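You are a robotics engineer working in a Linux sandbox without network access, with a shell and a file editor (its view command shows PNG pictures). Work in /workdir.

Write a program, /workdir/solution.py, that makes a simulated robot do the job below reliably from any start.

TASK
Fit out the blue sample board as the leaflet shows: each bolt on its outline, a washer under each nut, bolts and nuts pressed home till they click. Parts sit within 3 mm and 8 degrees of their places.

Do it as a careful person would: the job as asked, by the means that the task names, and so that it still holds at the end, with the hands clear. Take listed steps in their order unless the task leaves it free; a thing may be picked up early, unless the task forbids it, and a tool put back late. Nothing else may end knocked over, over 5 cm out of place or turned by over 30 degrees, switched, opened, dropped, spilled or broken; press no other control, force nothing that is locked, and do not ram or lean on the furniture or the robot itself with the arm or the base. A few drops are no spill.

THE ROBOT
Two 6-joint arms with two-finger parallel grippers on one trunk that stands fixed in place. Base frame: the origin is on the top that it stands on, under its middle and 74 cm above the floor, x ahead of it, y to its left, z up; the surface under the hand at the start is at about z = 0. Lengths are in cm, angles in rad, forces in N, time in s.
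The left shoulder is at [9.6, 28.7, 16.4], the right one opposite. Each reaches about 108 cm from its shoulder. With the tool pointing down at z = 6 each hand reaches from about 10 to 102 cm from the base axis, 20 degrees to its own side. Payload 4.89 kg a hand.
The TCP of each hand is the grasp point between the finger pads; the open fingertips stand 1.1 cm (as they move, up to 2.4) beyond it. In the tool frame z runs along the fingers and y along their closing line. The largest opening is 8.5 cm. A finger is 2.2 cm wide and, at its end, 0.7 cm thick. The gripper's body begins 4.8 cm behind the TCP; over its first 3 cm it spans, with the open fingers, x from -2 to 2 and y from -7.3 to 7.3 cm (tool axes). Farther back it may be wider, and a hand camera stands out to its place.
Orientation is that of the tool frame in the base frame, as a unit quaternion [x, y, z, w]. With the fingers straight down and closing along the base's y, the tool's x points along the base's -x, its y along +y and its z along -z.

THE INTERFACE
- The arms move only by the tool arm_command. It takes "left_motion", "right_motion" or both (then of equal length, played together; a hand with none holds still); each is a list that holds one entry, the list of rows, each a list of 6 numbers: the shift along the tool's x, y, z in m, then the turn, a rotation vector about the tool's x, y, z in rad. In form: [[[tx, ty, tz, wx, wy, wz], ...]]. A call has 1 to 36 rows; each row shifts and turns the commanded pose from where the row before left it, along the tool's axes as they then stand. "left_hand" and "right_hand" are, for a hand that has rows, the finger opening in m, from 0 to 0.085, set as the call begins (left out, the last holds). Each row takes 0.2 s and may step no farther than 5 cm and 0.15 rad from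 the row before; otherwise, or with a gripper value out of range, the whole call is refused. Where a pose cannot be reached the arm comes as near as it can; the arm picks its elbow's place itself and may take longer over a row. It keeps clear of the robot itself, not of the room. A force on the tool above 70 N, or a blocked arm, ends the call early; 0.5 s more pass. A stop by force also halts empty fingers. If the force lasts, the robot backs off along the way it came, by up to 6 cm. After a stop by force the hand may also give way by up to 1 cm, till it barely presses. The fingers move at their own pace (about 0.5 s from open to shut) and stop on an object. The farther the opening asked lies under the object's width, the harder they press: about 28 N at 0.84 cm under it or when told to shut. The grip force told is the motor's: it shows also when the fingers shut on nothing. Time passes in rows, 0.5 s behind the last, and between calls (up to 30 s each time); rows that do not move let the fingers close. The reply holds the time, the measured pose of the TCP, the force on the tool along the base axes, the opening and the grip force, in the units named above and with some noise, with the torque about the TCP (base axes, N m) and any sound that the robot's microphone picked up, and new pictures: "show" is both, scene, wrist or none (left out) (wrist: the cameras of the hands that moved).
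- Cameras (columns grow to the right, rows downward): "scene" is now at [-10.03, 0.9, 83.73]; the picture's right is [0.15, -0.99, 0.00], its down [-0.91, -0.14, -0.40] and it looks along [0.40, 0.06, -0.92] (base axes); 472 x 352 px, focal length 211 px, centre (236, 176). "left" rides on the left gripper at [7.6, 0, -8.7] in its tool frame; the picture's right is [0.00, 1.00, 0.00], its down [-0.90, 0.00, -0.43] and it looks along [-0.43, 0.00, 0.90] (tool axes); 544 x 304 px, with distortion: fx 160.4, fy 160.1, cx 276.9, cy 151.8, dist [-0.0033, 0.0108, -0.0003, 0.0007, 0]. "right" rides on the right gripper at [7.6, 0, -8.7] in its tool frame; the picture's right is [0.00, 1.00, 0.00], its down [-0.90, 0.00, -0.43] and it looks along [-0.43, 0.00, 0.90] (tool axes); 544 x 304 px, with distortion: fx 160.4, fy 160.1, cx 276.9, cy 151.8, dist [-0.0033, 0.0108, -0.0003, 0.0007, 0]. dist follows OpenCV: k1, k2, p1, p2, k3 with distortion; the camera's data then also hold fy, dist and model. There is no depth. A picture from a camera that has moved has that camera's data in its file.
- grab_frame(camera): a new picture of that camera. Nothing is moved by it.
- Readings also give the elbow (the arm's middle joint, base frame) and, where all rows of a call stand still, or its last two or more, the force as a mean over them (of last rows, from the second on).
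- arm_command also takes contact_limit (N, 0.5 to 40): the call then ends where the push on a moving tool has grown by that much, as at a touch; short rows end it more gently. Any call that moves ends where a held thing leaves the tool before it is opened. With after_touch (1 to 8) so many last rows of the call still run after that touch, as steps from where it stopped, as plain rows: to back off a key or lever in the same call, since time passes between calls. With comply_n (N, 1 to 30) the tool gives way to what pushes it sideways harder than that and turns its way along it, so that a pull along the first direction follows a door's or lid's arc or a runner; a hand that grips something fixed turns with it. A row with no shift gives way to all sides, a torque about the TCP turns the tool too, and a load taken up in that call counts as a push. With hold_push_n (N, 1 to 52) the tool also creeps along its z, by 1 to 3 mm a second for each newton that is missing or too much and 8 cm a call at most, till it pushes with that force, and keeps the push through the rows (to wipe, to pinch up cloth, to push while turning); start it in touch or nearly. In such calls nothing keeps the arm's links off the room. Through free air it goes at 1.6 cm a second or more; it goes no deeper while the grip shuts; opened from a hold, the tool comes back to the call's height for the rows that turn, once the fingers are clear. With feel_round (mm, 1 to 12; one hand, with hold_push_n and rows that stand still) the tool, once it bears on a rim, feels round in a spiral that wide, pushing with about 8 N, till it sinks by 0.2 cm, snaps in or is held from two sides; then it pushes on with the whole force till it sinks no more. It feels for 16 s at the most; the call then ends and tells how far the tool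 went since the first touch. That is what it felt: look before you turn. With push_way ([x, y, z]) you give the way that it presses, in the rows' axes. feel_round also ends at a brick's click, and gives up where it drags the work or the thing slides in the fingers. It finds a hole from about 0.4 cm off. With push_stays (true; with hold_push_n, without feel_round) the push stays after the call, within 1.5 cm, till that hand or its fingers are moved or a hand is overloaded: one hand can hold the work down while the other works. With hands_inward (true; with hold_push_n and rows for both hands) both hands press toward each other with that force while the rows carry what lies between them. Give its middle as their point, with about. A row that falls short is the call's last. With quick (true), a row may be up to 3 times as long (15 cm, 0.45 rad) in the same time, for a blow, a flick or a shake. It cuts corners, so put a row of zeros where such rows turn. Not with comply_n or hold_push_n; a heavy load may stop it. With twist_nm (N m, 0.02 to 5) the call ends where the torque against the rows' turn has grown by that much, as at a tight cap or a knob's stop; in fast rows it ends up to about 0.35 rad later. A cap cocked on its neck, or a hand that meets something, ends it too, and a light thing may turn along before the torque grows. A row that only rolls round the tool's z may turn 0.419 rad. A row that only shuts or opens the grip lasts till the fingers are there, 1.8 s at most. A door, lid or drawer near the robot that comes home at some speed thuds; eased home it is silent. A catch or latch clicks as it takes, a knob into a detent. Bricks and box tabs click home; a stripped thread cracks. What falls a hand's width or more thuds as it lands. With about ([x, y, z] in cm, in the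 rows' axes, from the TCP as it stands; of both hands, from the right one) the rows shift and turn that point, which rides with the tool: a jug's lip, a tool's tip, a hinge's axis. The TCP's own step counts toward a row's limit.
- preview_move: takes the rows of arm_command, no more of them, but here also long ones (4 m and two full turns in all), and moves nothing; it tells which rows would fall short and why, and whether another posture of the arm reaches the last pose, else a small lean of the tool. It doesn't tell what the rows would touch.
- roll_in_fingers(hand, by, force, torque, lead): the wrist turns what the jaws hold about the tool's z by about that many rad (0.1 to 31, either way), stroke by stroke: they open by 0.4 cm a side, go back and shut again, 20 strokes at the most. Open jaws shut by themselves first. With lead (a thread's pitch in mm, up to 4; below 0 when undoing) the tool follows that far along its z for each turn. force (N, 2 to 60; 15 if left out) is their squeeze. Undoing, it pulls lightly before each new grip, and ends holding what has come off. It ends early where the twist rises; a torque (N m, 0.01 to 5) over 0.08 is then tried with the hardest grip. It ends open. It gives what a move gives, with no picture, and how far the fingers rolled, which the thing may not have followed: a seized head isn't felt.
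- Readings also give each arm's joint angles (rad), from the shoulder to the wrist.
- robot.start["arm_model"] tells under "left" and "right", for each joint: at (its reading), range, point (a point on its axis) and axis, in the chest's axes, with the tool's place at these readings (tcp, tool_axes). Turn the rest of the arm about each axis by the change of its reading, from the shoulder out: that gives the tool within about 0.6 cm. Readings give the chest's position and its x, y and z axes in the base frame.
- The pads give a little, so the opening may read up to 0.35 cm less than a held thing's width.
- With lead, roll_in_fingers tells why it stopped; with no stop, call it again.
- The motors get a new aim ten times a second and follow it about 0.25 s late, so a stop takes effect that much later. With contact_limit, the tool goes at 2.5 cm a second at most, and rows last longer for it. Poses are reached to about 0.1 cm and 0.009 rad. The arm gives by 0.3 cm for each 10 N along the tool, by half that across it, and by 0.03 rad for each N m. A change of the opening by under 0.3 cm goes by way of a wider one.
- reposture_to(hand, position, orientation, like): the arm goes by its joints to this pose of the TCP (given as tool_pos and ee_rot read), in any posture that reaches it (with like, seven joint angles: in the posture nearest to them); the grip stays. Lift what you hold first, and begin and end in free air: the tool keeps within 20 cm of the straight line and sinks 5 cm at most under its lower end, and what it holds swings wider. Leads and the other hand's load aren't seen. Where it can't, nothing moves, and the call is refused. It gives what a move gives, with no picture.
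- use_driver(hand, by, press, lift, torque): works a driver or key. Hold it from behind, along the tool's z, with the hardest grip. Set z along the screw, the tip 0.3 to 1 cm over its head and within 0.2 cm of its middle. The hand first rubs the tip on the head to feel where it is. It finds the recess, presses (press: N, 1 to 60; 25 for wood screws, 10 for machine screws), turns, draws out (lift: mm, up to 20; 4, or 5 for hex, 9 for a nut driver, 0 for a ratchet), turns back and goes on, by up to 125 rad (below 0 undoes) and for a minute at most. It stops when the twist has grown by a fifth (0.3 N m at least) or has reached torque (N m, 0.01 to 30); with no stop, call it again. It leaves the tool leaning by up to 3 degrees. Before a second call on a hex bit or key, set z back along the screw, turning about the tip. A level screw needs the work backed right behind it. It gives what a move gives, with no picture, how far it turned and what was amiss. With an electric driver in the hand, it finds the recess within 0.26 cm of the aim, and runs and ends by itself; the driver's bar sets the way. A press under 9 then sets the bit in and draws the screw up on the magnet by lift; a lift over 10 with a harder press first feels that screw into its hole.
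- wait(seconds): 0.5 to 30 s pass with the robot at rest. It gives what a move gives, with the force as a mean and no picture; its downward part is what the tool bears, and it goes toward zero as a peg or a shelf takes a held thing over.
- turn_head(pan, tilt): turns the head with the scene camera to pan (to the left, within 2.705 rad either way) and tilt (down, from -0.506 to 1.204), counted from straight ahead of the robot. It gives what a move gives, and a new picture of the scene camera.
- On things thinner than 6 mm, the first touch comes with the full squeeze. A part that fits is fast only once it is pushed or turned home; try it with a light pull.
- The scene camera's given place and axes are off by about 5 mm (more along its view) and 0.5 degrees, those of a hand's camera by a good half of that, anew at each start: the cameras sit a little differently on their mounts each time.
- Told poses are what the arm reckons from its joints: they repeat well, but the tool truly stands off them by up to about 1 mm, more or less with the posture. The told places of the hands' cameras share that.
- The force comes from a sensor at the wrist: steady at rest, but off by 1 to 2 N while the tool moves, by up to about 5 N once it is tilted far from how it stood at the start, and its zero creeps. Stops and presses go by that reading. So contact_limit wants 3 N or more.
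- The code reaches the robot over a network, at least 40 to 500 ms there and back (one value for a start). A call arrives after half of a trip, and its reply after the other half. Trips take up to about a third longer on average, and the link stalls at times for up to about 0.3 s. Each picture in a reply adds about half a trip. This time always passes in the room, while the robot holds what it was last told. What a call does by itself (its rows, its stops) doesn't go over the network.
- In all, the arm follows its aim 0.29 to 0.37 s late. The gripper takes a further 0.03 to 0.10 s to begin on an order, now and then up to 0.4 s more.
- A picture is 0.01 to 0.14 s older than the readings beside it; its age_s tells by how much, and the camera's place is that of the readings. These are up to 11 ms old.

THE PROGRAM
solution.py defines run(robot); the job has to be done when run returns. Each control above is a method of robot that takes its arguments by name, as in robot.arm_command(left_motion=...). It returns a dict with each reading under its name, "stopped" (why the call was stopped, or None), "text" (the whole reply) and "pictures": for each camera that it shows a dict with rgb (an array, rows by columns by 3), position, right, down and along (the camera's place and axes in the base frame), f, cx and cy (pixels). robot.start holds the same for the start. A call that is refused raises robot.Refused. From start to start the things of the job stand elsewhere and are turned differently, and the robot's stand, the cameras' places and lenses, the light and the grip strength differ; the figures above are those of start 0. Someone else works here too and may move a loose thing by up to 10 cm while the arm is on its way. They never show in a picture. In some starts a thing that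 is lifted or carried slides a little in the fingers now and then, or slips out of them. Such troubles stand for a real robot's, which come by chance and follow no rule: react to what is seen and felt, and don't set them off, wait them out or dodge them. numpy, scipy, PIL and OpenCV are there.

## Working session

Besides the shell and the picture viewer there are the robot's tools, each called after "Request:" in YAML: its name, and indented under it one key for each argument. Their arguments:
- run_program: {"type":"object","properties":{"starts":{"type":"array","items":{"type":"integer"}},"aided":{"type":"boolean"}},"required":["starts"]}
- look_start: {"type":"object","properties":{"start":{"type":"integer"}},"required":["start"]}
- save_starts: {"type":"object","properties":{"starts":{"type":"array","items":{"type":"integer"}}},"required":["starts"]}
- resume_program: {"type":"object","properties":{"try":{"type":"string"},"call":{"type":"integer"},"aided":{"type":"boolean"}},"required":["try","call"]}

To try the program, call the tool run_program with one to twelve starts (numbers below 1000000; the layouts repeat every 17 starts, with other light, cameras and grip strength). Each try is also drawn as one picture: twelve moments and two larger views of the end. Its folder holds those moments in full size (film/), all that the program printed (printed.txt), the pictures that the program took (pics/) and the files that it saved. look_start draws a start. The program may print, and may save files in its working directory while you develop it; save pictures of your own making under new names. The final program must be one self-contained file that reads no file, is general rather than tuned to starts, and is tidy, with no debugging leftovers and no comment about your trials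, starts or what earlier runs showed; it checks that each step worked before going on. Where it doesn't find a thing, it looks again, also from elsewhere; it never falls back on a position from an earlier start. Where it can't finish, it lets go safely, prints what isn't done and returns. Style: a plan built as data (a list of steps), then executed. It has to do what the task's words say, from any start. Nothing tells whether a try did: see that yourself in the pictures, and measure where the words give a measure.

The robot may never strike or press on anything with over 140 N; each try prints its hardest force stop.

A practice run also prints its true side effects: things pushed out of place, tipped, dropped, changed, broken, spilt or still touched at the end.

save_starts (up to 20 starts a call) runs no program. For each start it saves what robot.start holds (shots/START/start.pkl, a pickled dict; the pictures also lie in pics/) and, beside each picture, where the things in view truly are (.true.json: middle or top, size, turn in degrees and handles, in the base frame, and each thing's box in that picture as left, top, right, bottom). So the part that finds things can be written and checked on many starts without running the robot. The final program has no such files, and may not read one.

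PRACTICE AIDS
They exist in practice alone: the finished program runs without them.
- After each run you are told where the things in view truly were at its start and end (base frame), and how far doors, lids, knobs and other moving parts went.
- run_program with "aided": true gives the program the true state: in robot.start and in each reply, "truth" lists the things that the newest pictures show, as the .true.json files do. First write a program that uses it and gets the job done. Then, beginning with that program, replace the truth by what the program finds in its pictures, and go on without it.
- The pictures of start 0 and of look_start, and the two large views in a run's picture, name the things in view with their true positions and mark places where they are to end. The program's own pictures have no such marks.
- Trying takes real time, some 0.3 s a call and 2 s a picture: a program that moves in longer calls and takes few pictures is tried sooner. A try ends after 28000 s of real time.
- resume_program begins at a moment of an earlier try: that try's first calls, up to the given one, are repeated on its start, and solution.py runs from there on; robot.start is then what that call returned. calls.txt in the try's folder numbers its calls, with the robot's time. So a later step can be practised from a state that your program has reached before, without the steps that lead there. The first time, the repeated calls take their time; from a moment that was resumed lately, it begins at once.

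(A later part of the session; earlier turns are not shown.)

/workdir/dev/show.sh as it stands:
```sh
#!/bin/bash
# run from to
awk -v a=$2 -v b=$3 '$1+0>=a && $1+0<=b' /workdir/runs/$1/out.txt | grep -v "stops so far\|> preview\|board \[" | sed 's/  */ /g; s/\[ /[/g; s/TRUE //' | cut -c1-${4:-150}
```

```bash
cd /workdir && cat src/g_job.py
```

```text
# ---------------------------------------------------------------- the job

TABLE = ((-6, 70), (-56, 69))
SUPPORTS = {"bolt": (0.0, 1.7), "washer": (0.0, 2.6), "nut": (0.0,)}
STRAY_SUPPORTS = (0.0, 1.2, BOARD_TOP, 2.8, 3.8)
STRAY_REACH = 12
LENIENCY = 0.13
BOLT_LEEWAY = 0.35
DRAG, MOST_DRAGS = 3.5, 5
# x, y, z, yaw and lean of the left hand as it surveys its side of the table
STATIONS = ((12, 14, 12, -2.8, 0), (27, 36, 16, 0, 0.4), (42, 50, 16, 0, 0.2), (44, 24, 16, 0, 0))

Sighting = namedtuple("Sighting", "score pose views")


def square(middle, reach):
    return [(value - reach, value + reach) for value in middle[:2]]


class Job:
    def __init__(self, robot):
        self.link = Link(robot)
        self.arms = {side: Arm(self.link, side) for side in ("left", "right")}
        self.arm = None             # the arm at work; the other is parked
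        self.board = None
        self.leaflet = None
        self.surveys = [[]]         # lists of views, each of one state of the table
        self.doubts = []            # (part, pose) where a part was sought in vain
        self.tried = {}             # part: the grasps that have failed since it was last moved
        self.strays = {}            # part: where it was lost, or last seen since
        self.dragged = {}           # part: from where and toward which yaw it has been dragged
        self.carried = None         # (part, a frame where it can be put down)
        self.fitted = []

    def use(self, arm):
        """Bring this arm over the table, and the other one out of its way."""
        if arm is not self.arm:
            if self.arm:
                self.arm.park()
            self.arm = arm
            arm.unpark()
        return arm

    def arms_for(self, *points):
        return sorted(self.arms.values(), key=lambda arm: sum(map(arm.strain, points)) - (arm is self.arm))

    def off_bases(self, point):
        return min(norm(point[:2] - arm.base) for arm in self.arms.values())

    def allows(self, frame, opening):
        """A quick test of a frame against the arm's range and the leaflet."""
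        _, reach, _, spin, _, _ = self.arm.polar((frame[0] - 20 * frame[1][:, 2], frame[1]))
        return 10 < reach < 90 and abs(spin) < 2.95 and clear_of_leaflet(frame, opening, self.leaflet)

    def look_from(self, frames):
        """Views from those of these frames that the hand can go to."""
        for frame in frames:
            if clear_of_leaflet(frame, self.arm.opening, self.leaflet) and self.arm.reaches(frame):
                self.arm.travel(frame)
                yield self.arm.look(self.board)

    # ------------------------------------------------------------ getting to know the table

    def raise_hands(self):
        """Straight up, for a hand may stand behind the leaflet."""
        for arm in self.arms.values():
            arm.go(raised(arm.frame, max(OVER_LEAFLET_Z - arm.position[2], 0)))

    def look_over_table(self):
        for arm in self.arms.values():
            arm.park()
        self.arm = None
        for pan, tilt in ((0.0, 1.15), (0.25, 1.0), (-0.25, 1.0)):
            view = View(self.link.call("turn_head", pan=pan, tilt=tilt)["pictures"]["scene"])
            board = spot_board(view)
            if board is not None:
                self.board, self.leaflet = board, find_leaflet(view)
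                trace('   leaflet', self.leaflet, 'board', self.board)  #dev
                for arm in self.arms.values():
                    arm.fence = self.leaflet[0] - 5
                return
        raise Setback("the board is not in sight")

    def calibrate_camera(self, side):
        arm = self.use(self.arms[side])
        x, y = np.clip(self.board[0], 25, self.leaflet[0] - 8), self.board[1]
        views = list(self.look_from(arm.over((x, y + aside), TRAVEL_Z, spin)
                                    for aside, spin in ((5, -2.3), (-5, -0.8), (5, 0.8), (-5, 2.3))))
        result = calibrate(views) if len(views) > 2 else None
        if result is None:
            self.look_over_table()
            raise Setback("the views of the board don't agree")
        arm.mount, self.board = result
        self.surveys[-1] += views
        keep('mount', side, arm.mount)  #dev

    def survey(self, side):
        arm = self.use(self.arms[side])
        arm.grip(WIDE_OPEN)
        self.surveys[-1] += self.look_from((np.array([x, arm.sign * y, z], float), pointing_down(arm.sign * yaw, lean))
                                           for x, y, z, yaw, lean in STATIONS)

    def look_round(self, point):
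        for arm in self.arms_for(point):
            self.use(arm).grip(WIDE_OPEN)
            views = list(self.look_from(arm.freed(arm.over(point, TRAVEL_Z, spin)) for spin in (-2.1, 0, 2.1)))
            if len(views) > 1:
                self.surveys.append(views)
                return views
        raise Setback("neither hand gets a look at it")

    def find_board(self):
        """Bring the board's pose up to date: it is loose, and may have been moved."""
        board = track_board(self.arm.look(), self.board)
        if board is None:
            frames = (self.arm.freed(self.arm.over(self.board, SURVEY_Z, spin)) for spin in (0, 1.5, -1.5))
            guesses = ((view, spot_board(view)) for view in self.look_from(frames))
            found = (track_board(view, guess) for view, guess in guesses if guess is not None)
            board = next((board for board in found if board is not None), None)
        if board is None:
            raise Setback("the board is not in sight")
        self.board = board

    # ------------------------------------------------------------ finding a part

    def rivals(self, part):
        """The loose parts that might be taken for this one."""
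        others = (Part(kind, column) for kind in SUPPORTS for column in range(len(SIZES)))
        return [other for other in others if other != part and other not in self.fitted
                and (other.kind == "bolt") == (part.kind == "bolt")
                and abs(np.log(other.width / part.width)) < (0.3 if other.kind == part.kind else 0.2)]

    def may_lie_at(self, part, pose):
        if over_board(self.board, pose):
            taken = (from_board(self.board, other.seat) for other in self.fitted if other.column != part.column)
            return (part in self.strays and norm(pose[:2] - self.strays[part][:2]) < 2 * STRAY_REACH
                    and pose[2] > BOARD_TOP - 0.3 and all(norm(pose[:2] - seat[:2]) > 1.2 for seat in taken))
        depth, across, _ = (pose[:3] - self.leaflet) @ turned(self.leaflet[2])
        return (norm(pose[:2]) > 4.5 and self.off_bases(pose) > 7.5 and pose[0] < wall_behind(self.leaflet)
                and (depth < 0.5 or abs(across) > LEAFLET_HALF_WIDTH - 0.5))

    def rival_score(self, part, pose, views):
        """How well the likeliest other part explains what shows at this pose, on this part's scale of scores."""
        scores = [0.0]
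        for other in self.rivals(part):
            alike = other.kind == part.kind
            for support in (pose[2] - part.lying_z,) if alike else SUPPORTS[other.kind]:
                start = slid(part, pose, views, other, support + other.lying_z) * (1, 1, 1, 1, alike)
                scores.append(settle(other, start, views)[0] + GOOD_FIT[part.kind] - GOOD_FIT[other.kind])
        return max(scores)

    def search(self, part, views, area, doubts=()):
        """The likeliest place of the part in these views. A place counts less where it is in doubt, where it suits
        another part better, or where steel lay already before the part strayed."""
        stray = part in self.strays
        poses = likely_poses(part, views, area, STRAY_SUPPORTS if stray else SUPPORTS[part.kind],
                             lambda pose: self.may_lie_at(part, pose), 12 if stray else 6)
        best, least = Sighting(-np.inf, None, views), GOOD_FIT[part.kind] - LENIENCY
        for fit, pose in sorted((settle(part, pose, views, stray) for pose in poses), key=lambda found: -found[0]):
            back = placed(frame_of(pose), spine(part))
            fallen_here = stray and steel_at(self.surveys[0], back).mean() < 0.6 * steel_at(views, back).mean()
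            doubt = 0.2 * sum(other == part and norm(pose[:2] - spot[:2]) < 1.5 for other, spot in doubts)
            score = fit - 0.2 * (stray and not fallen_here)
            if score > max(least, best.score + doubt) and (not stray or self.may_lie_at(part, pose)):
                trace(f'      candidate {fit:.2f} {score - doubt:.2f} rival {self.rival_score(part, pose, views):.2f}', pose, truth_error(part, pose))  #dev
                score -= (0.5 if fallen_here else 2) * max(self.rival_score(part, pose, views) - fit, 0)
                if score > max(least, best.score + doubt):
                    best = Sighting(score - doubt, pose, views)
        return best

    def find_upright(self, part, views):
        """The top of a stray nut or washer that stands on its rim, a new patch of steel amid bare ground, the yaw of
        its axis, and from 0 to 1 how clearly it shows."""
        xs, ys = (np.arange(low, high, 0.2) for low, high in square(self.strays[part], STRAY_REACH))
        feet = grid(xs, ys, [0])
        feet[:, 2] = self.floor_under(feet)
        tops = feet + 0.9 * part.width * UP

        def blurred(values, width):
            return cv2.GaussianBlur(values.astype(np.float32).reshape(len(xs), -1), (0, 0), width / 0.2).ravel()

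        new = blurred(steel_at(views, tops), 0.16 * part.width) - 3 * blurred(steel_at(self.surveys[0], tops), 0.6)
        new *= blurred(np.any([view.shows_ground(feet, feet[:, 2] > 0) for view in views], 0), part.width / 2) > 0.3
        for other in self.fitted:
            new *= footprint(other, (to_board(self.board, tops) - other.seat) @ turned(np.pi / 2)) > 0.7
        top = tops[new.argmax()]
        trace(f'      upright {new.max():.2f}', top, truth_error(part, np.append(top, (0, 0))))  #dev
        offsets = (tops - top) @ (1, 1j, 0)
        stretch = (steel_at(views, tops) * (np.abs(offsets) < 0.8 * part.width) * offsets) ** 2
        return top, np.angle(-stretch.sum()) / 2, new.max() * self.may_lie_at(part, top)

    def choose_drag(self, options, place):
        """The frame and way of the best of these drags that an arm reaches, with that arm at work; Nones if none."""
        def cost(option):
            return option[2] + 3 * ramp(self.off_bases(option[0][0]), 16, 9)

        options, blocks = sorted(options, key=cost), fixtures(self.fitted)
        for arm in self.arms_for(place):
            self.use(arm).grip(0.0)
            free = ((frame, way) for frame, way, _ in options
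                    if all(self.allows(end, 0) and intrusion(end, 0, self.board, blocks) < -0.1
                           for end in (frame, (frame[0] + DRAG * way, frame[1]))))
            for frame, way in one_per_attitude(free):
                if arm.reaches(frame):
                    return frame, way
        return None, None

    def drag(self, part, tops, views, yaws=ALL_ROUND, tipping=False):
        """Set the shut fingertips on one of these points of a part, and draw it toward bare ground: that frees it
        from an edge, or tips it over where it stands on its rim. Tells whether that could be done."""
        middle, earlier = tops.mean(0), self.dragged.setdefault(part, [])
        if len(earlier) >= MOST_DRAGS:
            return False
        in_vain = [yaw for start, yaw in earlier if norm(start - middle) < 1]
        yaws = [yaw for yaw in yaws if all(abs(wrap(yaw - other)) > 1.2 for other in in_vain)] or yaws
        frame, way = self.choose_drag(drags(tops, views, over_board(self.board, middle), yaws, tipping), middle)
        if frame is None:
            return False
        arm = self.arm
        arm.travel(raised(frame, 2))
        unloaded = arm.force
        touched = arm.lower(raised(frame, -0.6))
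        if touched:
            self.press(unloaded, self.link.clicks, 0)
        trace('      drag', part, arm.polar(frame), way, arm.position - frame[0], arm.force - unloaded)  #dev
        bearing = arm.bearing_down(8) if touched and part.kind == "bolt" else {}
        arm.shift(DRAG * way, step=0.4, contact_limit=15, **bearing)
        trace('      dragged', arm.position - frame[0], arm.force - unloaded)  #dev
        self.strays[part] = middle + DRAG * way
        earlier.append((middle, np.arctan2(way[1], way[0])))
        self.tried.pop(part, None)
        arm.back_off()
        return True

    def bare_spot(self, views):
        """An upright frame, level with the hand and near it, over a point of the table with bare ground all round."""
        def merit(spot):
            ground = spot + grid(range(-6, 7), range(-6, 7), [0])
            bare = np.any([view.shows_ground(ground, False) for view in views + self.surveys[-1]], 0).mean()
            return 100 * bare - norm(spot - self.arm.position) - self.arm.strain(spot)

        spots = grid(np.arange(16, self.arm.fence - 2, 2), range(-34, 35, 2), [0])
        return self.arm.over(max(spots, key=merit), self.arm.position[2])

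    def lift_out(self, part, place, handles, views):
        """Take a part however it lies, and put it down on the open table. Tells whether that could be tried."""
        arm = self.use(self.arms_for(place)[0])
        grasp = self.choose_grasp(part, clutches(handles), place, views)
        if grasp is None:
            return False
        self.tried.setdefault(part, []).append(grasp)
        arm.grip(grasp.opening)
        arm.travel(raised(grasp.frame, part.size.flats))
        arm.lower(grasp.frame)
        arm.move(opening=0.0, rest=5)
        trace('      clutch', part, round(grasp.opening, 1), arm.opening, arm.position - grasp.frame[0])  #dev
        if self.holds(part):
            self.carried = part, self.bare_spot(views)
            del self.tried[part]
        self.recover()
        return True

    def make_room(self, part, sighting):
        """Get a part out of a corner, if it is surely there. Tells whether that could be tried."""
        score, pose, views = sighting
        if score < GOOD_FIT[part.kind]:
            return False
        if part.kind != "washer" and over_board(self.board, pose) and len(self.tried.get(part, ())) < 4:
            if self.lift_out(part, pose, lying_handles(part, pose), views):
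                return True
        return self.drag(part, placed(frame_of(pose), spine(part)[::3]), views)

    def lay_flat(self, part, top, axis, views):
        """Have a go at a part that stands on its rim; on the board a nut has no room to be tipped over."""
        if part.kind == "washer":
            return self.drag(part, top[None], views)
        yaws = axis + grid([0, np.pi], LEANS[:3]).sum(1)
        tipped = not over_board(self.board, top) and self.drag(part, top[None], views, yaws, tipping=True)
        return tipped or self.lift_out(part, top, standing_handles(part, top, axis), views)
< truncated lines 280-402 >
...part in self.strays or pose[2] < part.lying_z + 0.7
            if grasp is None or close and loose and len(self.tried.get(part, ())) > 1:
                if not close:
                    sighting = self.search(part, self.look_round(pose), square(pose, 2))
                if self.make_room(part, sighting):
                    self.forget(part, pose)
                    sighting, close = self.locate(part), False
                    continue
            if grasp is None:
                self.doubts.append((part, pose))
                break
            if close:
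                return sighting, grasp
            sighting = self.approach(part, pose, grasp)
            close = norm(sighting.pose[:2] - pose[:2]) < 2.5
        raise Setback("neither hand has room to take it")

    def pick(self, part):
        """Take the part; gives its frame in the tool's axes."""
        sighting, grasp = self.find_grasp(part)
        arm = self.arm
        self.tried.setdefault(part, []).append(grasp)
        standoff = part.height + 1.5
        arm.travel(backed(grasp.frame, standoff))
        view = arm.look(self.board)
        keep('pick', part, sighting.pose, len(sighting.views) + 1)  #dev
        _, pose = fit_part(part, sighting.pose, sighting.views + [view], 0.4 * np.array(SPREADS[part.kind]))
        score, _ = fit_part(part, pose, [view], (0.03, 0.03, 0, 0, 0))
        trace(f'      exact {score:.2f}', pose, truth_error(part, pose))  #dev
        if score < 0.6 * GOOD_FIT[part.kind]:
            if self.note_missing(part, sighting.pose, [view]):
                del self.tried[part]
                self.look_round(pose)
            raise Setback("it isn't under the hand")
        if score < GOOD_FIT[part.kind]:
            self.doubts.append((part, pose))
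        options = renewed(grasp, grasps(part, pose, self.floor_under(pose)))
        grasp = next((option for option in options if arm.reaches(option.frame)), None)
        if grasp is None:
            raise Setback("it lies just out of reach")
        hold = self.close_on(part, grasp, standoff - 0.6)
        keep('grip', part, hold)  #dev
        if not self.spans(part):
            if part in self.strays or any(self.spans(other) for other in self.rivals(part)):
                self.doubts.append((part, pose))
            raise Setback(f"the fingers closed to {arm.opening} cm")
        self.carried = part, self.bare_spot(sighting.views) if part in self.strays else arm.frame
        del self.tried[part]
        self.doubts = [doubt for doubt in self.doubts if doubt[0] != part]
        self.forget(part, pose)
        if part.kind != "washer" and over_board(self.board, pose) and score < GOOD_FIT[part.kind]:
            raise Setback("it may sit askew in the fingers")
        return hold

    def close_on(self, part, grasp, standoff):
        """Go down round the part and shut the fingers; gives the hold that results."""
        arm = self.arm
        arm.grip(grasp.opening)
        arm.home_in(backed(grasp.frame, standoff), contact_limit=5)
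        touched = arm.lower(grasp.frame, 4.5)
        miss = arm.position - grasp.frame[0]
        if miss[2] > grasp.slack + 0.1 or norm(miss[:2]) > 0.4 + 0.4 * miss[2]:
            raise Setback("the fingers don't get down beside it")
        hold = grasp.hold[0] - miss @ arm.axes * (1, 0, 1), grasp.hold[1]
        if touched and part.height < 0.3:
            self.pinch(part, hold)
        else:
            arm.move(opening=part.width - 1.0, rest=5)
        trace('      grip', arm.opening, 'miss', miss, 'F', arm.force, touched)  #dev
        return hold

    def pinch(self, part, hold):
        """Lift a thin washer off its floor with hardly any squeeze: with more, the rounded fingertips ride over it."""
        arm, floor = self.arm, raised(self.arm.frame, -0.3)
        for squeeze in (0.08, 0.12, 0.04) * 2:
            arm.grip(part.width + 0.5)
            arm.lower(floor)
            arm.grip(part.width - squeeze)
            arm.shift(2.5 * UP, step=0.5)
            trace('      pinched', arm.opening)  #dev
            if steel_at([arm.look()], placed(arm.frame, placed(hold, spine(part)))).mean() > 0.5:
                return
        raise Setback("it stayed behind")

    def spans(self, part):
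        """Whether the fingers have closed on something of just this part's width."""
        return -0.05 * part.width - 0.07 < self.arm.opening - part.width < 0.08

    def holds(self, part):
        return self.arm.opening > min(part.width - 0.4, self.arm.asked_opening + 0.6)

    # ------------------------------------------------------------ setting a part

    def choose_setting(self, part, holds):
        """The easiest of these holds, with a turn on the board, in which the arm reaches the part's place."""
        def cost(setting):
            _, _, _, spin, lean, _ = self.arm.polar(seat_frame(part, self.board, *setting))
            return abs(spin) + 5 * abs(np.sin(setting[1])) + 40 * abs(lean)

        for setting in sorted(product(holds, seat_turns(part)), key=cost):
            frame = seat_frame(part, self.board, *setting)
            if self.allows(frame, part.width + 1) and self.arm.reaches(frame):
                return setting
        return None

    def line_up(self, part, setting, offset):
        """Come down, watching the board, to this offset in its axes from the part's place; gives the tool's frame
        at that place."""
        def aim():
            position, axes = seat_frame(part, self.board, *setting)
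            return position + turned(self.board[3]) @ offset, axes

        for _ in range(3):
            self.arm.travel(hover(aim()))
            self.find_board()
            self.arm.travel(raised(aim(), 0.4))
            self.find_board()
            if norm(self.arm.position - aim()[0]) < 0.8:
                self.arm.home_in(aim())
                return seat_frame(part, self.board, *setting)
        raise Setback("the board doesn't stay in sight")

    def feel_for_clip(self, entry, unloaded):
        """Lower a bolt into the mouth of its clips, then slide it along till its head touches the first of them."""
        arm, onward = self.arm, turned(self.board[3])[:, 1]
        for frame in (entry, raised(entry, -0.5)):
            if arm.lower(frame, 5):
                arm.lower(frame, 5)
            for step in (BOLT_LEEWAY - 0.1, 0.12, 0.12, 0.12, 0.12, 0.12):
                arm.shift(step * onward, rest=2)
                push = (unloaded - arm.force) @ onward
                trace('      slide', round((arm.position - entry[0]) @ onward - BOLT_LEEWAY, 2), round(arm.position[2] - entry[0][2], 2), round(push, 1))  #dev
                if push > 3:
                    arm.shift(-(push / STIFFNESS[0] + 0.1) * onward, rest=1)
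                    return
        raise Setback("its head doesn't meet the clip")

    def press(self, unloaded, clicks, most):
        """Push down step by step, giving way sideways, till the push has grown to the most; tells whether a
        further click came before that."""
        arm = self.arm
        for _ in range(20):
            load = arm.force - unloaded
            trace('      press', arm.position, load, self.link.clicks - clicks)  #dev
            if self.link.clicks > clicks or load[2] > most:
                break
            arm.shift(np.append(np.clip(0.7 * load[:2] / STIFFNESS[:2], -0.1, 0.1), -0.15), rest=2)
        clicked = self.link.clicks > clicks
        arm.shift(0.7 * (arm.force - unloaded - 6 * UP) / STIFFNESS, rest=2)
        trace('      eased', arm.force - unloaded, self.link.clicks - clicks)  #dev
        return clicked

    def place(self, part, hold):
        """Set the part that the hand holds in its place, and let go of it."""
        arm, size, setting = self.arm, part.size, self.choose_setting(part, [hold])
        if setting is None:
            arm.back_off()
            setting = self.choose_setting(part, [hold])
        if setting is None:
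            raise Setback("its place is out of reach")
        entry = (0, -BOLT_LEEWAY, size.thread) if part.kind == "bolt" else (0, 0, size.washer_high + size.nut_high)
        seat = self.line_up(part, setting, entry + 0.9 * UP)
        keep('over', part, hold, self.board)  #dev
        trace('      over', truth_seat(part), 'F', arm.force)  #dev
        if not self.holds(part):
            raise Setback("it has left the fingers")
        arm.move(rest=2)
        unloaded, clicks = arm.force, self.link.clicks
        if part.kind == "bolt":
            self.feel_for_clip((at_height(arm.position, seat[0][2] + 0.65 * size.thread), seat[1]), unloaded)
            seat = at_height(arm.position, seat[0][2]), seat[1]
        arm.lower(raised(seat, -0.2))
        trace('      in', arm.position - seat[0], 'F', arm.force - unloaded)  #dev
        down = seat[0][2] + (WASHER_FALL + 0.45 if part.kind == "washer" else 0.6)
        if part.kind != "bolt" and arm.position[2] > down:
            arm.move(rest=3, feel_round=5, **arm.bearing_down(8))
            trace('      felt', arm.position - seat[0], 'F', arm.force - unloaded)  #dev
        if part.kind != "washer" and self.holds(part):
            self.press(unloaded, clicks, 20)
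        if self.link.clicks <= clicks and not (self.holds(part) and arm.position[2] < down):
            raise Setback("it didn't go home")
        arm.grip(part.width + 0.7)
        self.note_fitted(part)
        arm.travel(hover(arm.frame))
        arm.look()  #dev
        keep('done', part, self.board)  #dev
        trace('      done', self.link.clicks - clicks, truth_seat(part))  #dev
        if part.kind != "washer" and self.link.clicks <= clicks:
            self.press_home(part)

    def note_fitted(self, part):
        self.carried = None
        self.strays.pop(part, None)
        self.fitted.append(part)

    def press_home(self, part):
        """Press a part in its place with the fingertips: a bolt on its shank, a nut on both sides of its peg."""
        for arm in self.arms_for(from_board(self.board, part.seat)):
            self.use(arm).grip(0.0 if part.kind == "bolt" else part.size.thread)
            setting = self.choose_setting(part, touches(part))
            if setting:
                break
        else:
            raise Setback(f"neither hand reaches the {part}")
        seat = self.line_up(part, setting, 1.2 * UP)
        unloaded, clicks = arm.force, self.link.clicks
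        arm.lower(raised(seat, -0.2))
        trace('      touch', part, arm.position - seat[0], 'F', arm.force - unloaded)  #dev
        if not self.press(unloaded, clicks, 10) and abs(arm.position[2] - seat[0][2]) > 0.35:
            self.fitted.remove(part)
            self.strays[part] = arm.position
            raise Setback(f"the {part} has left its place")
        arm.travel(hover(arm.frame))
        trace('      repressed', self.link.clicks - clicks, truth_seat(part))  #dev

    def fit(self, part):
        if part.kind == "nut" and Part("washer", part.column) not in self.fitted:
            raise Setback("its washer is missing")
        if self.fell_in_place(part):
            self.note_fitted(part)
        if part not in self.fitted:
            self.place(part, self.pick(part))

    def unclicked(self):
        return sum(part.kind != "washer" for part in self.fitted) - self.link.clicks

    def count_clicks(self):
        """Press the bolts and nuts once more for as long as one of them is loose; fit again any that has strayed."""
        for part in list(self.fitted):
            if part.kind != "washer" and self.unclicked() > 0:
                self.press_home(part)
        for part in list(self.strays):
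            self.fit(part)
        trace('      clicks', self.link.clicks, 'short', self.unclicked())  #dev
        if self.unclicked() > 0:
            raise Setback(f"{self.unclicked()} of them didn't")

    def stand_clear(self):
        arm = self.arm
        arm.travel(arm.freed(arm.over(self.board, 25)))
        arm.grip(WIDE_OPEN)
        arm.look()  #dev
        trace('      END', *(f'\n           END {part} {truth_seat(part)}' for part in self.fitted))  #dev

    def recover(self):
        """Put down what the hand holds, in the place meant for that if it can be done, and back off."""
        arm = self.arm
        if arm is None:
            return
        if self.carried:
            part, refuge = self.carried
            arm.move(rest=3)
            with suppress(Setback):
                if self.holds(part):
                    arm.back_off()
                if self.holds(part):
                    arm.travel(raised(refuge, 1.5))
            if self.holds(part):
                arm.lower((at_height(arm.position, 2), arm.axes), 5)
            self.carried, self.strays[part] = None, arm.position
            trace('      LOST', part, arm.position, arm.opening)  #dev
        arm.grip(arm.opening + 0.6)
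        arm.back_off()


# ---------------------------------------------------------------- the plan

Step = namedtuple("Step", "stage title action arguments", defaults=[()])


def fitting(kind):
    parts = [Part(kind, column) for column in reversed(range(len(SIZES)))]
    return [Step(kind, f"fit the {part}", Job.fit, (part,)) for part in parts]


PLAN = [
    Step("start", "raise the hands", Job.raise_hands),
    Step("overview", "look over the table", Job.look_over_table),
    Step("survey", "calibrate the right camera", Job.calibrate_camera, ("right",)),
    Step("survey", "survey the right side", Job.survey, ("right",)),
    Step("survey", "calibrate the left camera", Job.calibrate_camera, ("left",)),
    Step("survey", "survey the left side", Job.survey, ("left",)),
    *fitting("bolt"),
    Step("bolt", "see that all bolts have clicked", Job.count_clicks),
    *fitting("washer"),
    *fitting("nut"),
    Step("check", "see that all bolts and nuts have clicked", Job.count_clicks),
    Step("end", "move the hands clear", Job.stand_clear),
]
VITAL_STAGES = ("overview", "survey")
ATTEMPTS, PASSES = 5, 2


def attempt(job, step):
    """Try a step a few times; tells whether it worked."""
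    trace(step.title)  #dev
    for _ in range(ATTEMPTS):
        try:
            step.action(job, *step.arguments)
            return True
        except Setback as setback:
            print(f"{step.title}: {setback}")
            with suppress(Setback):
                job.recover()
    return False


def run(robot):
    """Work through the plan stage by stage; a step that fails gets another turn at the end of its stage."""
    job, undone = Job(robot), []
    for _, steps in groupby(PLAN, key=lambda step: step.stage):
        pending = list(steps)
        if not any(step.stage in VITAL_STAGES for step in undone):
            for _ in range(PASSES):
                pending = [step for step in pending if not attempt(job, step)]
        undone += pending
    for step in undone:
        print(f"Not done: {step.title}")
    if not undone:
        print("The board is fitted out.")
```

```bash
cd /workdir && sed -n 278,405p src/g_job.py
```

```text
        tipped = not over_board(self.board, top) and self.drag(part, top[None], views, yaws, tipping=True)
        return tipped or self.lift_out(part, top, standing_handles(part, top, axis), views)

    def search_round(self, part, clarity):
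        """Sightings round the place where the part was lost. Till one is good, whatever shows this clearly to stand
        on its rim there is laid flat."""
        for tips_left in (2, 1, 0) if part in self.strays else ():
            views = self.look_round(self.strays[part])
            keep('stray', part, self.strays[part], len(views), self.board, [tuple(p) for p in self.fitted], self.leaflet)  #dev
            yield self.search(part, views, square(self.strays[part], STRAY_REACH), self.doubts)
            if part.kind == "bolt" or not tips_left:
                return
            top, axis, shows = self.find_upright(part, views)
            if shows < clarity or not self.lay_flat(part, top, axis, views):
                return

    def sightings(self, part):
        """What shows of the part round the place where it was lost, in the surveys at hand, and in new ones."""
        yield from self.search_round(part, 0.45)
        for views in self.surveys[:1] + self.surveys[:0:-1][:2]:
            yield self.search(part, views, TABLE, self.doubts)
        self.surveys.append([])
        for arm in self.arms_for():
            self.survey(arm.side)
            yield self.search(part, self.surveys[-1], TABLE, self.doubts)
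        if part.kind != "bolt":
            yield from self.search_round(part, 0.25)

    def fell_in_place(self, part):
        """Whether this is a washer that was lost over its own peg and lies round it."""
        ring = from_board(self.board, part.seat + spine(part))
        return (part.kind == "washer" and part in self.strays and norm((ring.mean(0) - self.strays[part])[:2]) < 3
                and np.mean([steel_at([view], ring) for view in self.look_round(self.strays[part])]) > 0.48)

    def locate(self, part):
        """Where the part seems to be. Once it has been lost or missed, a weak sighting is the last resort."""
        wary = part in self.strays or any(other == part for other, _ in self.doubts)
        found = []
        for sighting in self.sightings(part):
            if sighting.pose is not None:
                found.append(sighting)
                if not wary or sighting.score > GOOD_FIT[part.kind]:
                    break
        if not found:
            raise Setback("it is not in sight")
        return max(found, key=lambda sighting: sighting.score)

    def forget(self, part, pose):
        """Strike the part from the surveys at a place that it has left."""
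        rim = placed(frame_of(pose), outline(part)[0])
        for views in self.surveys:
            for view in views:
                view.erase(np.vstack([rim, rim - 0.7 * part.height * UP]))

    def note_missing(self, part, pose, views):
        """Doubt a place where these views fail to show the part. If they show bare ground there, it has been moved:
        strike it from the surveys, and tell so."""
        self.doubts.append((part, pose))
        rim = placed(frame_of(pose), outline(part)[0])
        gone = any(view.shows_ground(rim, over_board(self.board, pose)).mean() > 0.7 for view in views)
        if gone:
            self.forget(part, pose)
        return gone

    def approach(self, part, pose, grasp):
        """Bring the hand over the place where the part was seen, and look for it closely from two sides."""
        position, axes = hover(grasp.frame)
        asides = ((-4, 6, 0), (-4, -6, 0), (0, 0, 0), (-6, 0, 0), (5, 0, 0))
        frames = ((at_height(position + axes @ aside, TRAVEL_Z), axes) for aside in asides)
        views = list(islice(self.look_from(frames), 2))
        keep('close', part, pose, len(views), self.board, [tuple(p) for p in self.fitted], self.leaflet)  #dev
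        found = self.search(part, views, square(pose, 2))
        if found.score < GOOD_FIT[part.kind]:
            found = max(found, self.search(part, views, square(pose, 15), self.doubts), key=lambda other: other.score)
        if found.pose is None or norm((found.pose - pose)[:2]) > (2.5 if found.score > GOOD_FIT[part.kind] else 1):
            if self.note_missing(part, pose, views) and found.pose is None:
                self.look_round(pose)
        if found.pose is None:
            raise Setback("it isn't where it was seen")
        if part in self.strays and found.score > GOOD_FIT[part.kind]:
            self.strays[part] = found.pose[:3]
        return found

    # ------------------------------------------------------------ taking a part

    def floor_under(self, points):
        return BOARD_TOP * over_board(self.board, points)

    def choose_grasp(self, part, options, place, views):
        """The best of these grasps with which the arm at work can both take the part and set it; None if none."""
        arm, floor, blocks = self.arm, self.floor_under(place), fixtures(self.fitted)
        near = norm(arm.position[:2] - place[:2]) < 12
        if floor:
            blocks = blocks[1:]

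        def fouling(grasp):
            closed = intrusion(grasp.frame, min(part.width, grasp.opening), self.board, blocks)
            return max(intrusion(*grasp[:2], self.board, blocks), closed - 0.2 * (part.kind != "bolt"))

        def cost(grasp):
            turning = norm(turn_between(arm.axes, grasp.frame[1])) if near else abs(arm.polar(grasp.frame)[3])
            repeats = sum(likeness(grasp, other) for other in self.tried.get(part, ()))
            by_post = ramp(norm(placed(grasp.frame, CAMERA_IN_TOOL)[0, :2]), 14, 6)
            return (grasp.cost + 0.2 * turning + 5 * repeats + by_post + 4 * ramp(fouling(grasp), -0.25, 0.1)
                    + 4 * crowding(*grasp[:2], views, floor > 0))

        free = (grasp for grasp in options if self.allows(*grasp[:2]) and fouling(grasp) < 0.1)
        for grasp in one_per_attitude(sorted(free, key=cost)):
            if arm.reaches(grasp.frame) and (grasp.hold is None or self.choose_setting(part, [grasp.hold])):
                trace('      grasp', arm.side, round(cost(grasp), 2), arm.polar(grasp.frame), round(grasp.opening, 2), grasp.hold and grasp.hold[0], round(intrusion(*grasp[:2], self.board, blocks), 2))  #dev
                return grasp
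        return None

    def find_grasp(self, part):
        """A close sighting of the part, and a grasp for the arm then at work. A part that leaves the fingers no
        room, or has escaped them twice, is first drawn into the open."""
        sighting, close = self.locate(part), False
        for _ in range(8):
            pose = sighting.pose
            for arm in self.arms_for() if close else self.arms_for(pose, from_board(self.board, part.seat)):
                self.use(arm).grip(part.width + 1.7)
                grasp = self.choose_grasp(part, grasps(part, pose, self.floor_under(pose)), pose, sighting.views)
                if grasp:
                    break
            loose = part in self.strays or pose[2] < part.lying_z + 0.7
            if grasp is None or close and loose and len(self.tried.get(part, ())) > 1:
                if not close:
                    sighting = self.search(part, self.look_round(pose), square(pose, 2))
```

```bash
cd /workdir && cat src/e_arm.py src/f_grasp.py
```

```text
# ---------------------------------------------------------------- moving an arm

WIDE_OPEN = 8.5
LIFT_Z, TRAVEL_Z, SURVEY_Z, OVER_LEAFLET_Z, PARK_Z = 8.0, 11.5, 16.0, 33.0, 42.0
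ARM_OFFSET = 13.33
EASY_REACH = (23.0, 84.0)
STIFFNESS = np.array([67.0, 67.0, 33.0])


class Setback(Exception):
    """A step did not work, and is to be begun again."""


class Link:
    """The robot, with an ear on every reply: it counts the parts that click home, less those that pop out again."""

    def __init__(self, robot):
        self.robot = robot
        self.clicks = 0

    def call(self, control, **arguments):
        try:
            reply = getattr(self.robot, control)(**arguments)
        except self.robot.Refused as refusal:
            raise Setback(f"the robot refused: {refusal}") from refusal
        heard = str(reply.get("heard", ""))
        self.clicks += heard.count("snap") + heard.count("click") - heard.count("pop")
        return reply


def lifted(frame):
    return raised(frame, max(LIFT_Z - frame[0][2], 0))


def hover(frame):
    """The frame lifted off the table, then drawn back along the fingers to the height of travel."""
    position, axes = lifted(frame)
    return position + axes[:, 2] / axes[2, 2] * max(TRAVEL_Z - position[2], 0), axes


class Arm:
    def __init__(self, link, side):
        self.link, self.side = link, side
        self.sign = 1 if side == "left" else -1
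        self.base = np.array([6.0, 42.0 * self.sign])
        self.mount = np.zeros(6)
        self.fence = np.inf
        self.asked_opening = WIDE_OPEN
        self._note(link.robot.start)

    def _note(self, reply):
        self.position = np.array(reply[f"{self.side}_tool_pos"], float)
        self.axes = Rotation.from_quat(reply[f"{self.side}_ee_rot"]).as_matrix()
        self.force = np.array(reply[f"{self.side}_force"], float)
        self.opening = reply[f"{self.side}_opening"]

    @property
    def frame(self):
        return self.position, self.axes

    def polar(self, frame):
        """A frame as the arm's azimuth, reach and height, and the hand's spin, lean and roll."""
        offset = frame[0][:2] - self.base
        reach = np.sqrt(max(offset @ offset - ARM_OFFSET ** 2, 1.0))
        azimuth = wrap(np.arctan2(offset[1], offset[0]) + self.sign * np.arctan2(ARM_OFFSET, reach))
        yaw = 2 * np.arctan2(*Rotation.from_matrix(frame[1] @ FINGERS_DOWN).as_quat()[2:])
        roll, lean, _ = turn_between(pointing_down(yaw), frame[1])
        return np.array([azimuth, reach, frame[0][2], wrap(yaw - azimuth), lean, roll])

    def from_polar(self, azimuth, reach, z, spin=0.0, lean=0.0, roll=0.0):
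        position = at_height(self.base, z) + turned(azimuth) @ (reach, -self.sign * ARM_OFFSET, 0)
        return position, pointing_down(azimuth + spin, lean, roll)

    def over(self, point, z, spin=0.0):
        """An upright frame over this point, spun from the way that the arm reaches out."""
        position = at_height(point, z)
        return position, pointing_down(self.polar((position, FINGERS_DOWN))[0] + spin)

    def strain(self, point):
        """How awkward it is for this arm to work at this point of the table. As it reaches across, its wrist
        stands out toward the fence."""
        azimuth, reach = self.polar(self.over(point, 0))[:2]
        jutting = max(point[0] - self.fence - ARM_OFFSET * (0.85 + self.sign * np.sin(azimuth)), 0)
        return max(EASY_REACH[0] - reach, 0, 2 * (reach - EASY_REACH[1])) + 0.02 * reach + jutting

    def freed(self, frame):
        """The nearest frame where the hand can turn freely: off the arm's base, the camera post and the fence."""
        azimuth, reach, *rest = self.polar(frame)
        position, axes = self.from_polar(azimuth, max(reach, 28), *rest)
        position[0] = np.clip(position[0], 20 if abs(position[1]) < 28 else -np.inf, self.fence)
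        return position, axes

    def righted(self, frame):
        azimuth, reach, z, spin, _, _ = self.polar(frame)
        return self.from_polar(azimuth, min(reach, EASY_REACH[1]), z, spin)

    def swing(self, start, goal):
        """Frames on a way round the arm's own base, on which the wrist doesn't wind up."""
        first = self.polar(start)
        change = self.polar(goal) - first
        count = int(max(abs(change[0]) / 0.25, abs(change[3]) / 0.8)) + 1
        return [self.freed(self.from_polar(*(first + change * k / count))) for k in range(1, count)] + [goal]

    def route(self, goal):
        """Frames on a way up, across and down."""
        start, end = hover(self.frame), hover(goal)
        near = norm(start[0] - end[0]) < 14 and norm(turn_between(start[1], end[1])) < 0.5
        near &= abs(self.polar(start)[3] - self.polar(end)[3]) < np.pi
        across = [] if near else [self.freed(start), *self.swing(self.freed(start), self.freed(end))]
        return [lifted(self.frame), start, *across, end, lifted(goal), goal]

    def _rows(self, frames, step, turn):
        rows, (position, axes) = [], self.frame
        for target, target_axes in frames:
            shift, spin = target - position, turn_between(axes, target_axes)
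            count = int(np.ceil(max(norm(shift) / step, norm(spin) / turn) - 1e-6))
            for _ in range(count):
                rows.append(np.append(shift @ axes / count / 100, spin / count).tolist())
                axes = axes @ rotation(spin / count)
            position = target
        return rows

    def can_go(self, *frames):
        reply = self.link.call("preview_move", **{f"{self.side}_motion": [self._rows(frames, 100, 2.0)[:36]]})
        return "would fall short" not in reply["text"]

    def reaches(self, goal):
        """Whether the arm can take the route to this frame, with a little room to spare on the way down."""
        way = self.route(goal)
        return self.can_go(*way[:-3], *((position + side, axes) for position, axes in way[-3:] for side in circle(4)))

    def move(self, *frames, opening=None, step=4.5, rest=0, **options):
        """Go through these frames, then rest for so many rows; gives the last reply."""
        rows = self._rows(frames, step, 0.145) + [[0.0] * 6] * rest or [[0.0] * 6]
        if opening is not None:
            self.asked_opening = float(min(opening, WIDE_OPEN))
            options[f"{self.side}_hand"] = self.asked_opening / 100
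        while True:
            options[f"{self.side}_motion"], rows = [rows[:36]], rows[36:]
            reply = self.link.call("arm_command", **options)
            self._note(reply)
            if reply["stopped"] or not rows:
                return reply

    def go(self, *frames, **options):
        """A move that has to arrive."""
        for way in (frames, frames[-1:]):
            if self.move(*way, **options)["stopped"]:
                raise Setback(f"the {self.side} arm was stopped")
            miss = norm(self.position - way[-1][0]) + 8 * norm(turn_between(self.axes, way[-1][1]))
            if not 1 < miss < 3:
                break
        if miss > 1:
            raise Setback(f"the {self.side} arm fell short")

    def travel(self, goal):
        """Take the route to this frame, feeling the way wherever the hand is low enough to meet things."""
        way = self.route(goal)
        first = 2 if self.position[2] < TRAVEL_Z - 0.5 else 0
        if first:
            self.go(*way[:first], contact_limit=12)
        if goal[0][2] < TRAVEL_Z - 0.5:
            self.go(*way[first:-2])
            self.go(*way[-2:], contact_limit=8)
        else:
            self.go(*way[first:])

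    def shift(self, by, **options):
        return self.move((self.position + by, self.axes), **options)

    def lower(self, frame, limit=4):
        """Go gently toward this frame; tells whether something stopped the hand."""
        return bool(self.move(frame, step=0.2, contact_limit=limit)["stopped"])

    def bearing_down(self, force):
        """The options with which a move keeps up this push toward the table."""
        return {"hold_push_n": force, "push_way": (-UP @ self.axes).tolist()}

    def home_in(self, frame, **options):
        for _ in range(3):
            self.go(frame, step=1.0, rest=1, **options)
            if norm((self.position - frame[0])[:2]) < 0.04:
                break

    def grip(self, opening):
        self.move(opening=opening, rest=3)

    def look(self, board=None):
        picture = self.move(rest=1, show="wrist")["pictures"][self.side]
        return View(picture, self.frame, self.opening, self.mount, board)

    def back_off(self):
        """Get up, into the open and upright as far as possible, whatever went wrong."""
        for onward in (lifted, hover):
            self.move(onward(self.frame), contact_limit=15)
        for side in np.vstack([1.5 * circle(8), 4 * circle(8)]):
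            aside = self.position + side, self.axes
            if self.position[2] < LIFT_Z - 1 and self.can_go(aside, lifted(aside)):
                self.move(aside, lifted(aside), contact_limit=8)
        for onward in (self.freed, hover, self.righted):
            self.move(onward(self.frame), contact_limit=15)

    def unpark(self):
        self.go(*self.swing(self.frame, self._ready()))

    def park(self):
        """Swing round to the back, where the shoulder and the elbow leave the table to the other arm."""
        parked = self.from_polar(2.85 * self.sign, 44, PARK_Z)
        if self.position[2] < PARK_Z - 1:
            self.travel(self._ready())
        if norm(self.position - parked[0]) > 1:
            self.go(*self.swing(self.frame, parked))

    def _ready(self):
        return self.from_polar(0.0, 32, PARK_Z)
# ---------------------------------------------------------------- choosing a grasp

# hold is the part's frame in the tool's axes; slack is how far short of its frame the grasp still holds.
Grasp = namedtuple("Grasp", "frame opening hold slack cost")
CAMERA_BODY = grid([5, 10], [-2.5, 2.5], [-12, -7])
LEANS = (0, 0.2, -0.2, 0.4, -0.4, 0.6, -0.6)
ALL_ROUND = np.arange(12) * np.pi / 6
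WASHER_FALL = 0.5


def wall_behind(leaflet):
    """The least x at which a wall may stand behind the leaflet."""
    return leaflet[0] + LEAFLET_DEPTH + LEAFLET_HALF_WIDTH * abs(np.sin(leaflet[2]))


def clear_of_leaflet(frame, opening, leaflet):
    """Whether the hand keeps off the leaflet and the wall."""
    points = placed(frame, np.vstack(hand_pieces(opening) + [CAMERA_BODY]))
    depth, across, z = ((points - at_height(leaflet, 0)) @ turned(leaflet[2])).T
    over_face = (z * LEAFLET_LEAN - depth * LEAFLET_HEIGHT) / np.hypot(LEAFLET_LEAN, LEAFLET_HEIGHT)
    gaps = np.minimum(np.maximum(over_face, np.abs(across) - LEAFLET_HALF_WIDTH), wall_behind(leaflet) - points[:, 0])
    return bool(np.all(gaps > np.minimum(0.4 * z - 0.8, 1.2)))


def fixtures(fitted):
    """The board and what stands on it, as upright blocks in its axes: x, y, half length along each, and top."""
    blocks = [(0, 0, *BOARD_HALF, 0)]
    for column, (size, x) in enumerate(zip(SIZES, COLUMN_X)):
        bolt, shank = Part("bolt", column), size.thread / 2
        peg = 0.55 * size.flats if Part("nut", column) in fitted else shank
        blocks.append((x, PEG_Y, peg, peg, size.washer_high + size.nut_high + 0.3))
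        for clip in (size.head + 0.5, size.length - 1.2):
            blocks.append((x, HEAD_Y + clip, shank + 0.45, 0.45, bolt.seat[2] + shank))
        if bolt in fitted:
            blocks.append((x, bolt.seat[1], shank, size.length / 2, bolt.seat[2] + shank))
            blocks.append((x, HEAD_Y + size.head / 2, 0.55 * size.flats, size.head / 2, 2 * bolt.seat[2]))
    return np.array(blocks)


def intrusion(frame, opening, board, blocks):
    """How deep the fingers would stand in these blocks; below zero, how far they keep off."""
    x, side, up = grid(np.linspace(-1.1, 1.1, 5), [-1, 1], np.arange(0, 4.9, 0.3)).T
    back = np.interp(up, (0, 1.9, 3.6, 4.8), (0.7, 1.4, 1.5, 3.2))
    points = np.vstack([np.stack([x, side * (opening / 2 + out), fingertip(opening) - up], -1) for out in (0, back)])
    points = to_board(board, placed(frame, points))[:, None]
    inside = (blocks[:, 2:4] - np.abs(points[..., :2] - blocks[:, :2])).min(-1)
    return np.minimum(inside, blocks[:, 4] - points[..., 2]).max()


def crowding(frame, opening, views, on_board):
    """The share of the room that the fingers need through which no view shows bare ground."""
    y, z = opening / 2, fingertip(opening)
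    points = placed(frame, np.array([(x, side * (y + out), z - up) for x in (-1.2, 0, 1.2) for side in (-1, 1)
                                     for out, up in ((0.2, 0.2), (0.9, 0.2), (1.5, 1.8), (3.0, 4.5))]))
    return 1 - np.any([view.shows_ground(points, on_board) for view in views], 0).mean()


def likeness(grasp, other):
    """From 0 to 1, how surely this grasp meets whatever stopped the other."""
    apart = np.arccos(np.minimum(np.abs((grasp.frame[1] * other.frame[1]).sum(0)), 1))
    moved = norm((grasp.frame[0] - other.frame[0])[:2])
    return np.exp(-2 * apart[1] - apart[2] - 0.4 * moved - max(other.opening - grasp.opening, 0))


def renewed(grasp, others):
    """Of these grasps, the few that are most like that one."""
    def change(other):
        return norm(other.hold[0] - grasp.hold[0]) + 5 * norm(turn_between(other.frame[1], grasp.frame[1]))

    return sorted((other for other in others if other.opening == grasp.opening), key=change)[:4] or [grasp]


def one_per_attitude(options):
    """Of these options, each of which begins with a frame, the first for every attitude of the hand."""
    attitudes = []
    for option in options:
        if not any(np.allclose(option[0][1], axes) for axes in attitudes):
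            attitudes.append(option[0][1])
            yield option


def backed(frame, by):
    """The frame raised by so much, on a way square to the line that the fingers close along."""
    way = UP - frame[1][2, 1] * frame[1][:, 1]
    return frame[0] + by * way / way[2], frame[1]


def hold_at(along, beyond, turn, lean):
    """The frame, in the tool's axes, of a part whose point along its x lies so far beyond the TCP."""
    axes = pointing_down(turn, lean).T
    return beyond * UP - along * axes[:, 0], axes


def grasps(part, pose, floor):
    """Ways to take the part: as deep in the fingers as the floor under it, and later the board, allow."""
    size, (centre, axes) = part.size, frame_of(pose)
    rolls, shifts, clearance = (0,), (0,), 0.1
    if part.kind == "bolt":
        turns, deepest, least = (0, np.pi), min(part.seat[2] - 0.3, 1.1), 0.25
        # The shank's middle is free in the rest, and somewhat more of it between the board's clips.
        rolls, shifts = LEANS[:5], (0, size.head + 2.5 - size.length / 2, 0.3 * size.length - 1.55)
    elif part.kind == "washer":
        # Beside a washer that lies flat, the fingertips have to feel for the floor.
        turns, deepest, least, clearance = ALL_ROUND, part.height / 2 + WASHER_FALL, -0.15, -0.3
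    else:
        turns, deepest, least = np.arange(6) * np.pi / 3, 0.4 * part.height - 0.1, -0.05
    for turn, lean, roll, along, margin in product(turns, LEANS, rolls, shifts, (1.1, 0.5)):
        opening = part.width + margin
        tool = axes @ rotation([roll, 0, 0]) @ pointing_down(turn, lean)
        corner = 1.1 * abs(tool[2, 0]) + (opening / 2 + 0.7) * abs(tool[2, 1])
        depth = min((centre[2] - floor - clearance - corner) / -tool[2, 2],
                    (deepest - 1.1 * abs(np.sin(lean))) / np.cos(lean))
        slack = depth + 0.5 * abs(lean) - least
        if slack >= 0 and tool[2, 2] < -0.7:
            beyond = fingertip(part.width) - depth
            position = centre + along * axes[:, 0] - beyond * tool[:, 2]
            hold = hold_at(along, beyond, turn if part.kind == "bolt" else 0, lean)
            off_middle = (along != 0) * (2 if centre[2] > part.lying_z + 1 else 0.3)
            cost = 5 * abs(lean) + 5 * abs(tool[2, 1]) + off_middle - 0.6 * margin
            yield Grasp((position, tool), opening, hold, slack, cost)


def lying_handles(part, pose):
    """Where the fingertips get some hold of a bolt or nut that lies thus: point, yaw, width there, and cost."""
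    size, (centre, axes) = part.size, frame_of(pose)
    if part.kind == "nut":
        return [(centre - below * UP, yaw, size.corners, -1.5 * below)
                for below in (0.25 * part.height, 0) for yaw in np.arange(24) * np.pi / 12]
    spots = [(0, size.corners)] + [(along, size.thread) for along in np.arange(size.head + 1.3, size.length, 0.7)]
    return [(centre + (along - size.length / 2) * axes[:, 0] - 0.4 * UP, pose[3] + turn, width,
             0.4 * abs(along - 0.42 * size.length)) for along, width in spots for turn in (0, np.pi)]


def standing_handles(part, top, axis):
    """The same for a nut that stands or leans with its top here and its axis toward this yaw."""
    widths = part.size.corners * np.abs(np.cos(ALL_ROUND)) + part.height * np.abs(np.sin(ALL_ROUND))
    return [(top - below * UP, axis + turn, width, abs(np.sin(2 * turn)) - 1.5 * below)
            for below in (0.55 * part.width, 0.35 * part.width) for turn, width in zip(ALL_ROUND, widths)]


def clutches(handles):
    """Rough grasps on these handles: good for getting a part out of a corner, but not for setting it."""
    for (point, yaw, width, cost), lean, aside, margin in product(handles, LEANS[:5], (0, 0.5, -0.5), (1.6, 0.9, 0.3)):
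        axes = pointing_down(yaw, lean)
        frame = point - axes @ (aside, 0, fingertip(width)), axes
        yield Grasp(frame, width + margin, None, 0, cost + 3 * abs(lean) + abs(aside) - margin)


def drags(tops, views, on_board, yaws, tipping):
    """Frames with the shut fingertips on one of these points, each with a way to draw it and a cost: the more bare
    ground that way, the less. A nut that stands on its rim tips only under their very edge."""
    middle = tops.mean(0)
    for yaw in yaws:
        ground = placed((at_height(middle, BOARD_TOP * on_board), turned(yaw)), grid(range(2, 9), range(-4, 5), [0]))
        way, bare = turned(yaw)[:, 0], np.any([view.shows_ground(ground, on_board) for view in views], 0).mean()
        for top, turn, lean in product(tops, np.arange(4) * np.pi / 2, LEANS):
            axes = pointing_down(yaw + turn, lean)
            edge = -way @ axes * (1.0, 0.6, 0) * tipping
            frame = top - axes @ (-1.1 * np.sign(lean) or edge[0], edge[1], fingertip(0)), axes
            yield frame, way, 2 * abs(lean) + 0.5 * abs(np.sin(turn)) + 0.2 * norm(top - middle) - 10 * bare


def touches(part):
    """Holds in which the fingertips rest on top of the part."""
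    return [hold_at(0, fingertip(0) + part.height / 2 / np.cos(lean) + 1.1 * abs(np.tan(lean)), turn, lean)
            for lean in LEANS[:5] for turn in (0, np.pi)]


def seat_turns(part):
    """The turns about the upright in which the part may be set; at 0 and pi the fingers keep farthest off the bolts."""
    return (0,) if part.kind == "bolt" else np.arange(6) * np.pi / 3


def seat_frame(part, board, hold, turn):
    """Where the tool is when the part that it holds sits in its place."""
    axes = turned(board[3] + np.pi / 2 + turn) @ hold[1].T
    return from_board(board, part.seat) - axes @ hold[0], axes
```

```bash
cd /workdir && dev/show.sh 037_start162 175 330 140 | head -70
```

```text
 181 candidate 0.68 0.68 rival 0.74 [18. 42.07 1.07 4.56 0.07] err [-0.36 -0.05 0.07] yaw -93 tilt 90
 181 candidate 0.65 0.65 rival 0.73 [18.07 43.19 1.78 4.6 0.07] err [-1.49 -0.11 0.78] yaw -91 tilt 90
 181 PRINT fit the M16 bolt: SLIP base12
 206 candidate 0.69 0.69 rival 0.73 [18.07 41.93 1.07 4.58 0.06] err [-0.24 0.04 0.07] yaw -92 tilt 90
 206 candidate 0.68 0.68 rival 0.73 [18.05 43.29 1.88 4.59 0.08] err [-1.58 -0.15 0.88] yaw -91 tilt 90
 273 candidate 0.72 0.72 rival 0.75 [17.98 42.01 1.07 4.57 0.07] err [-0.3 -0.07 0.07] yaw -92 tilt 90
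```

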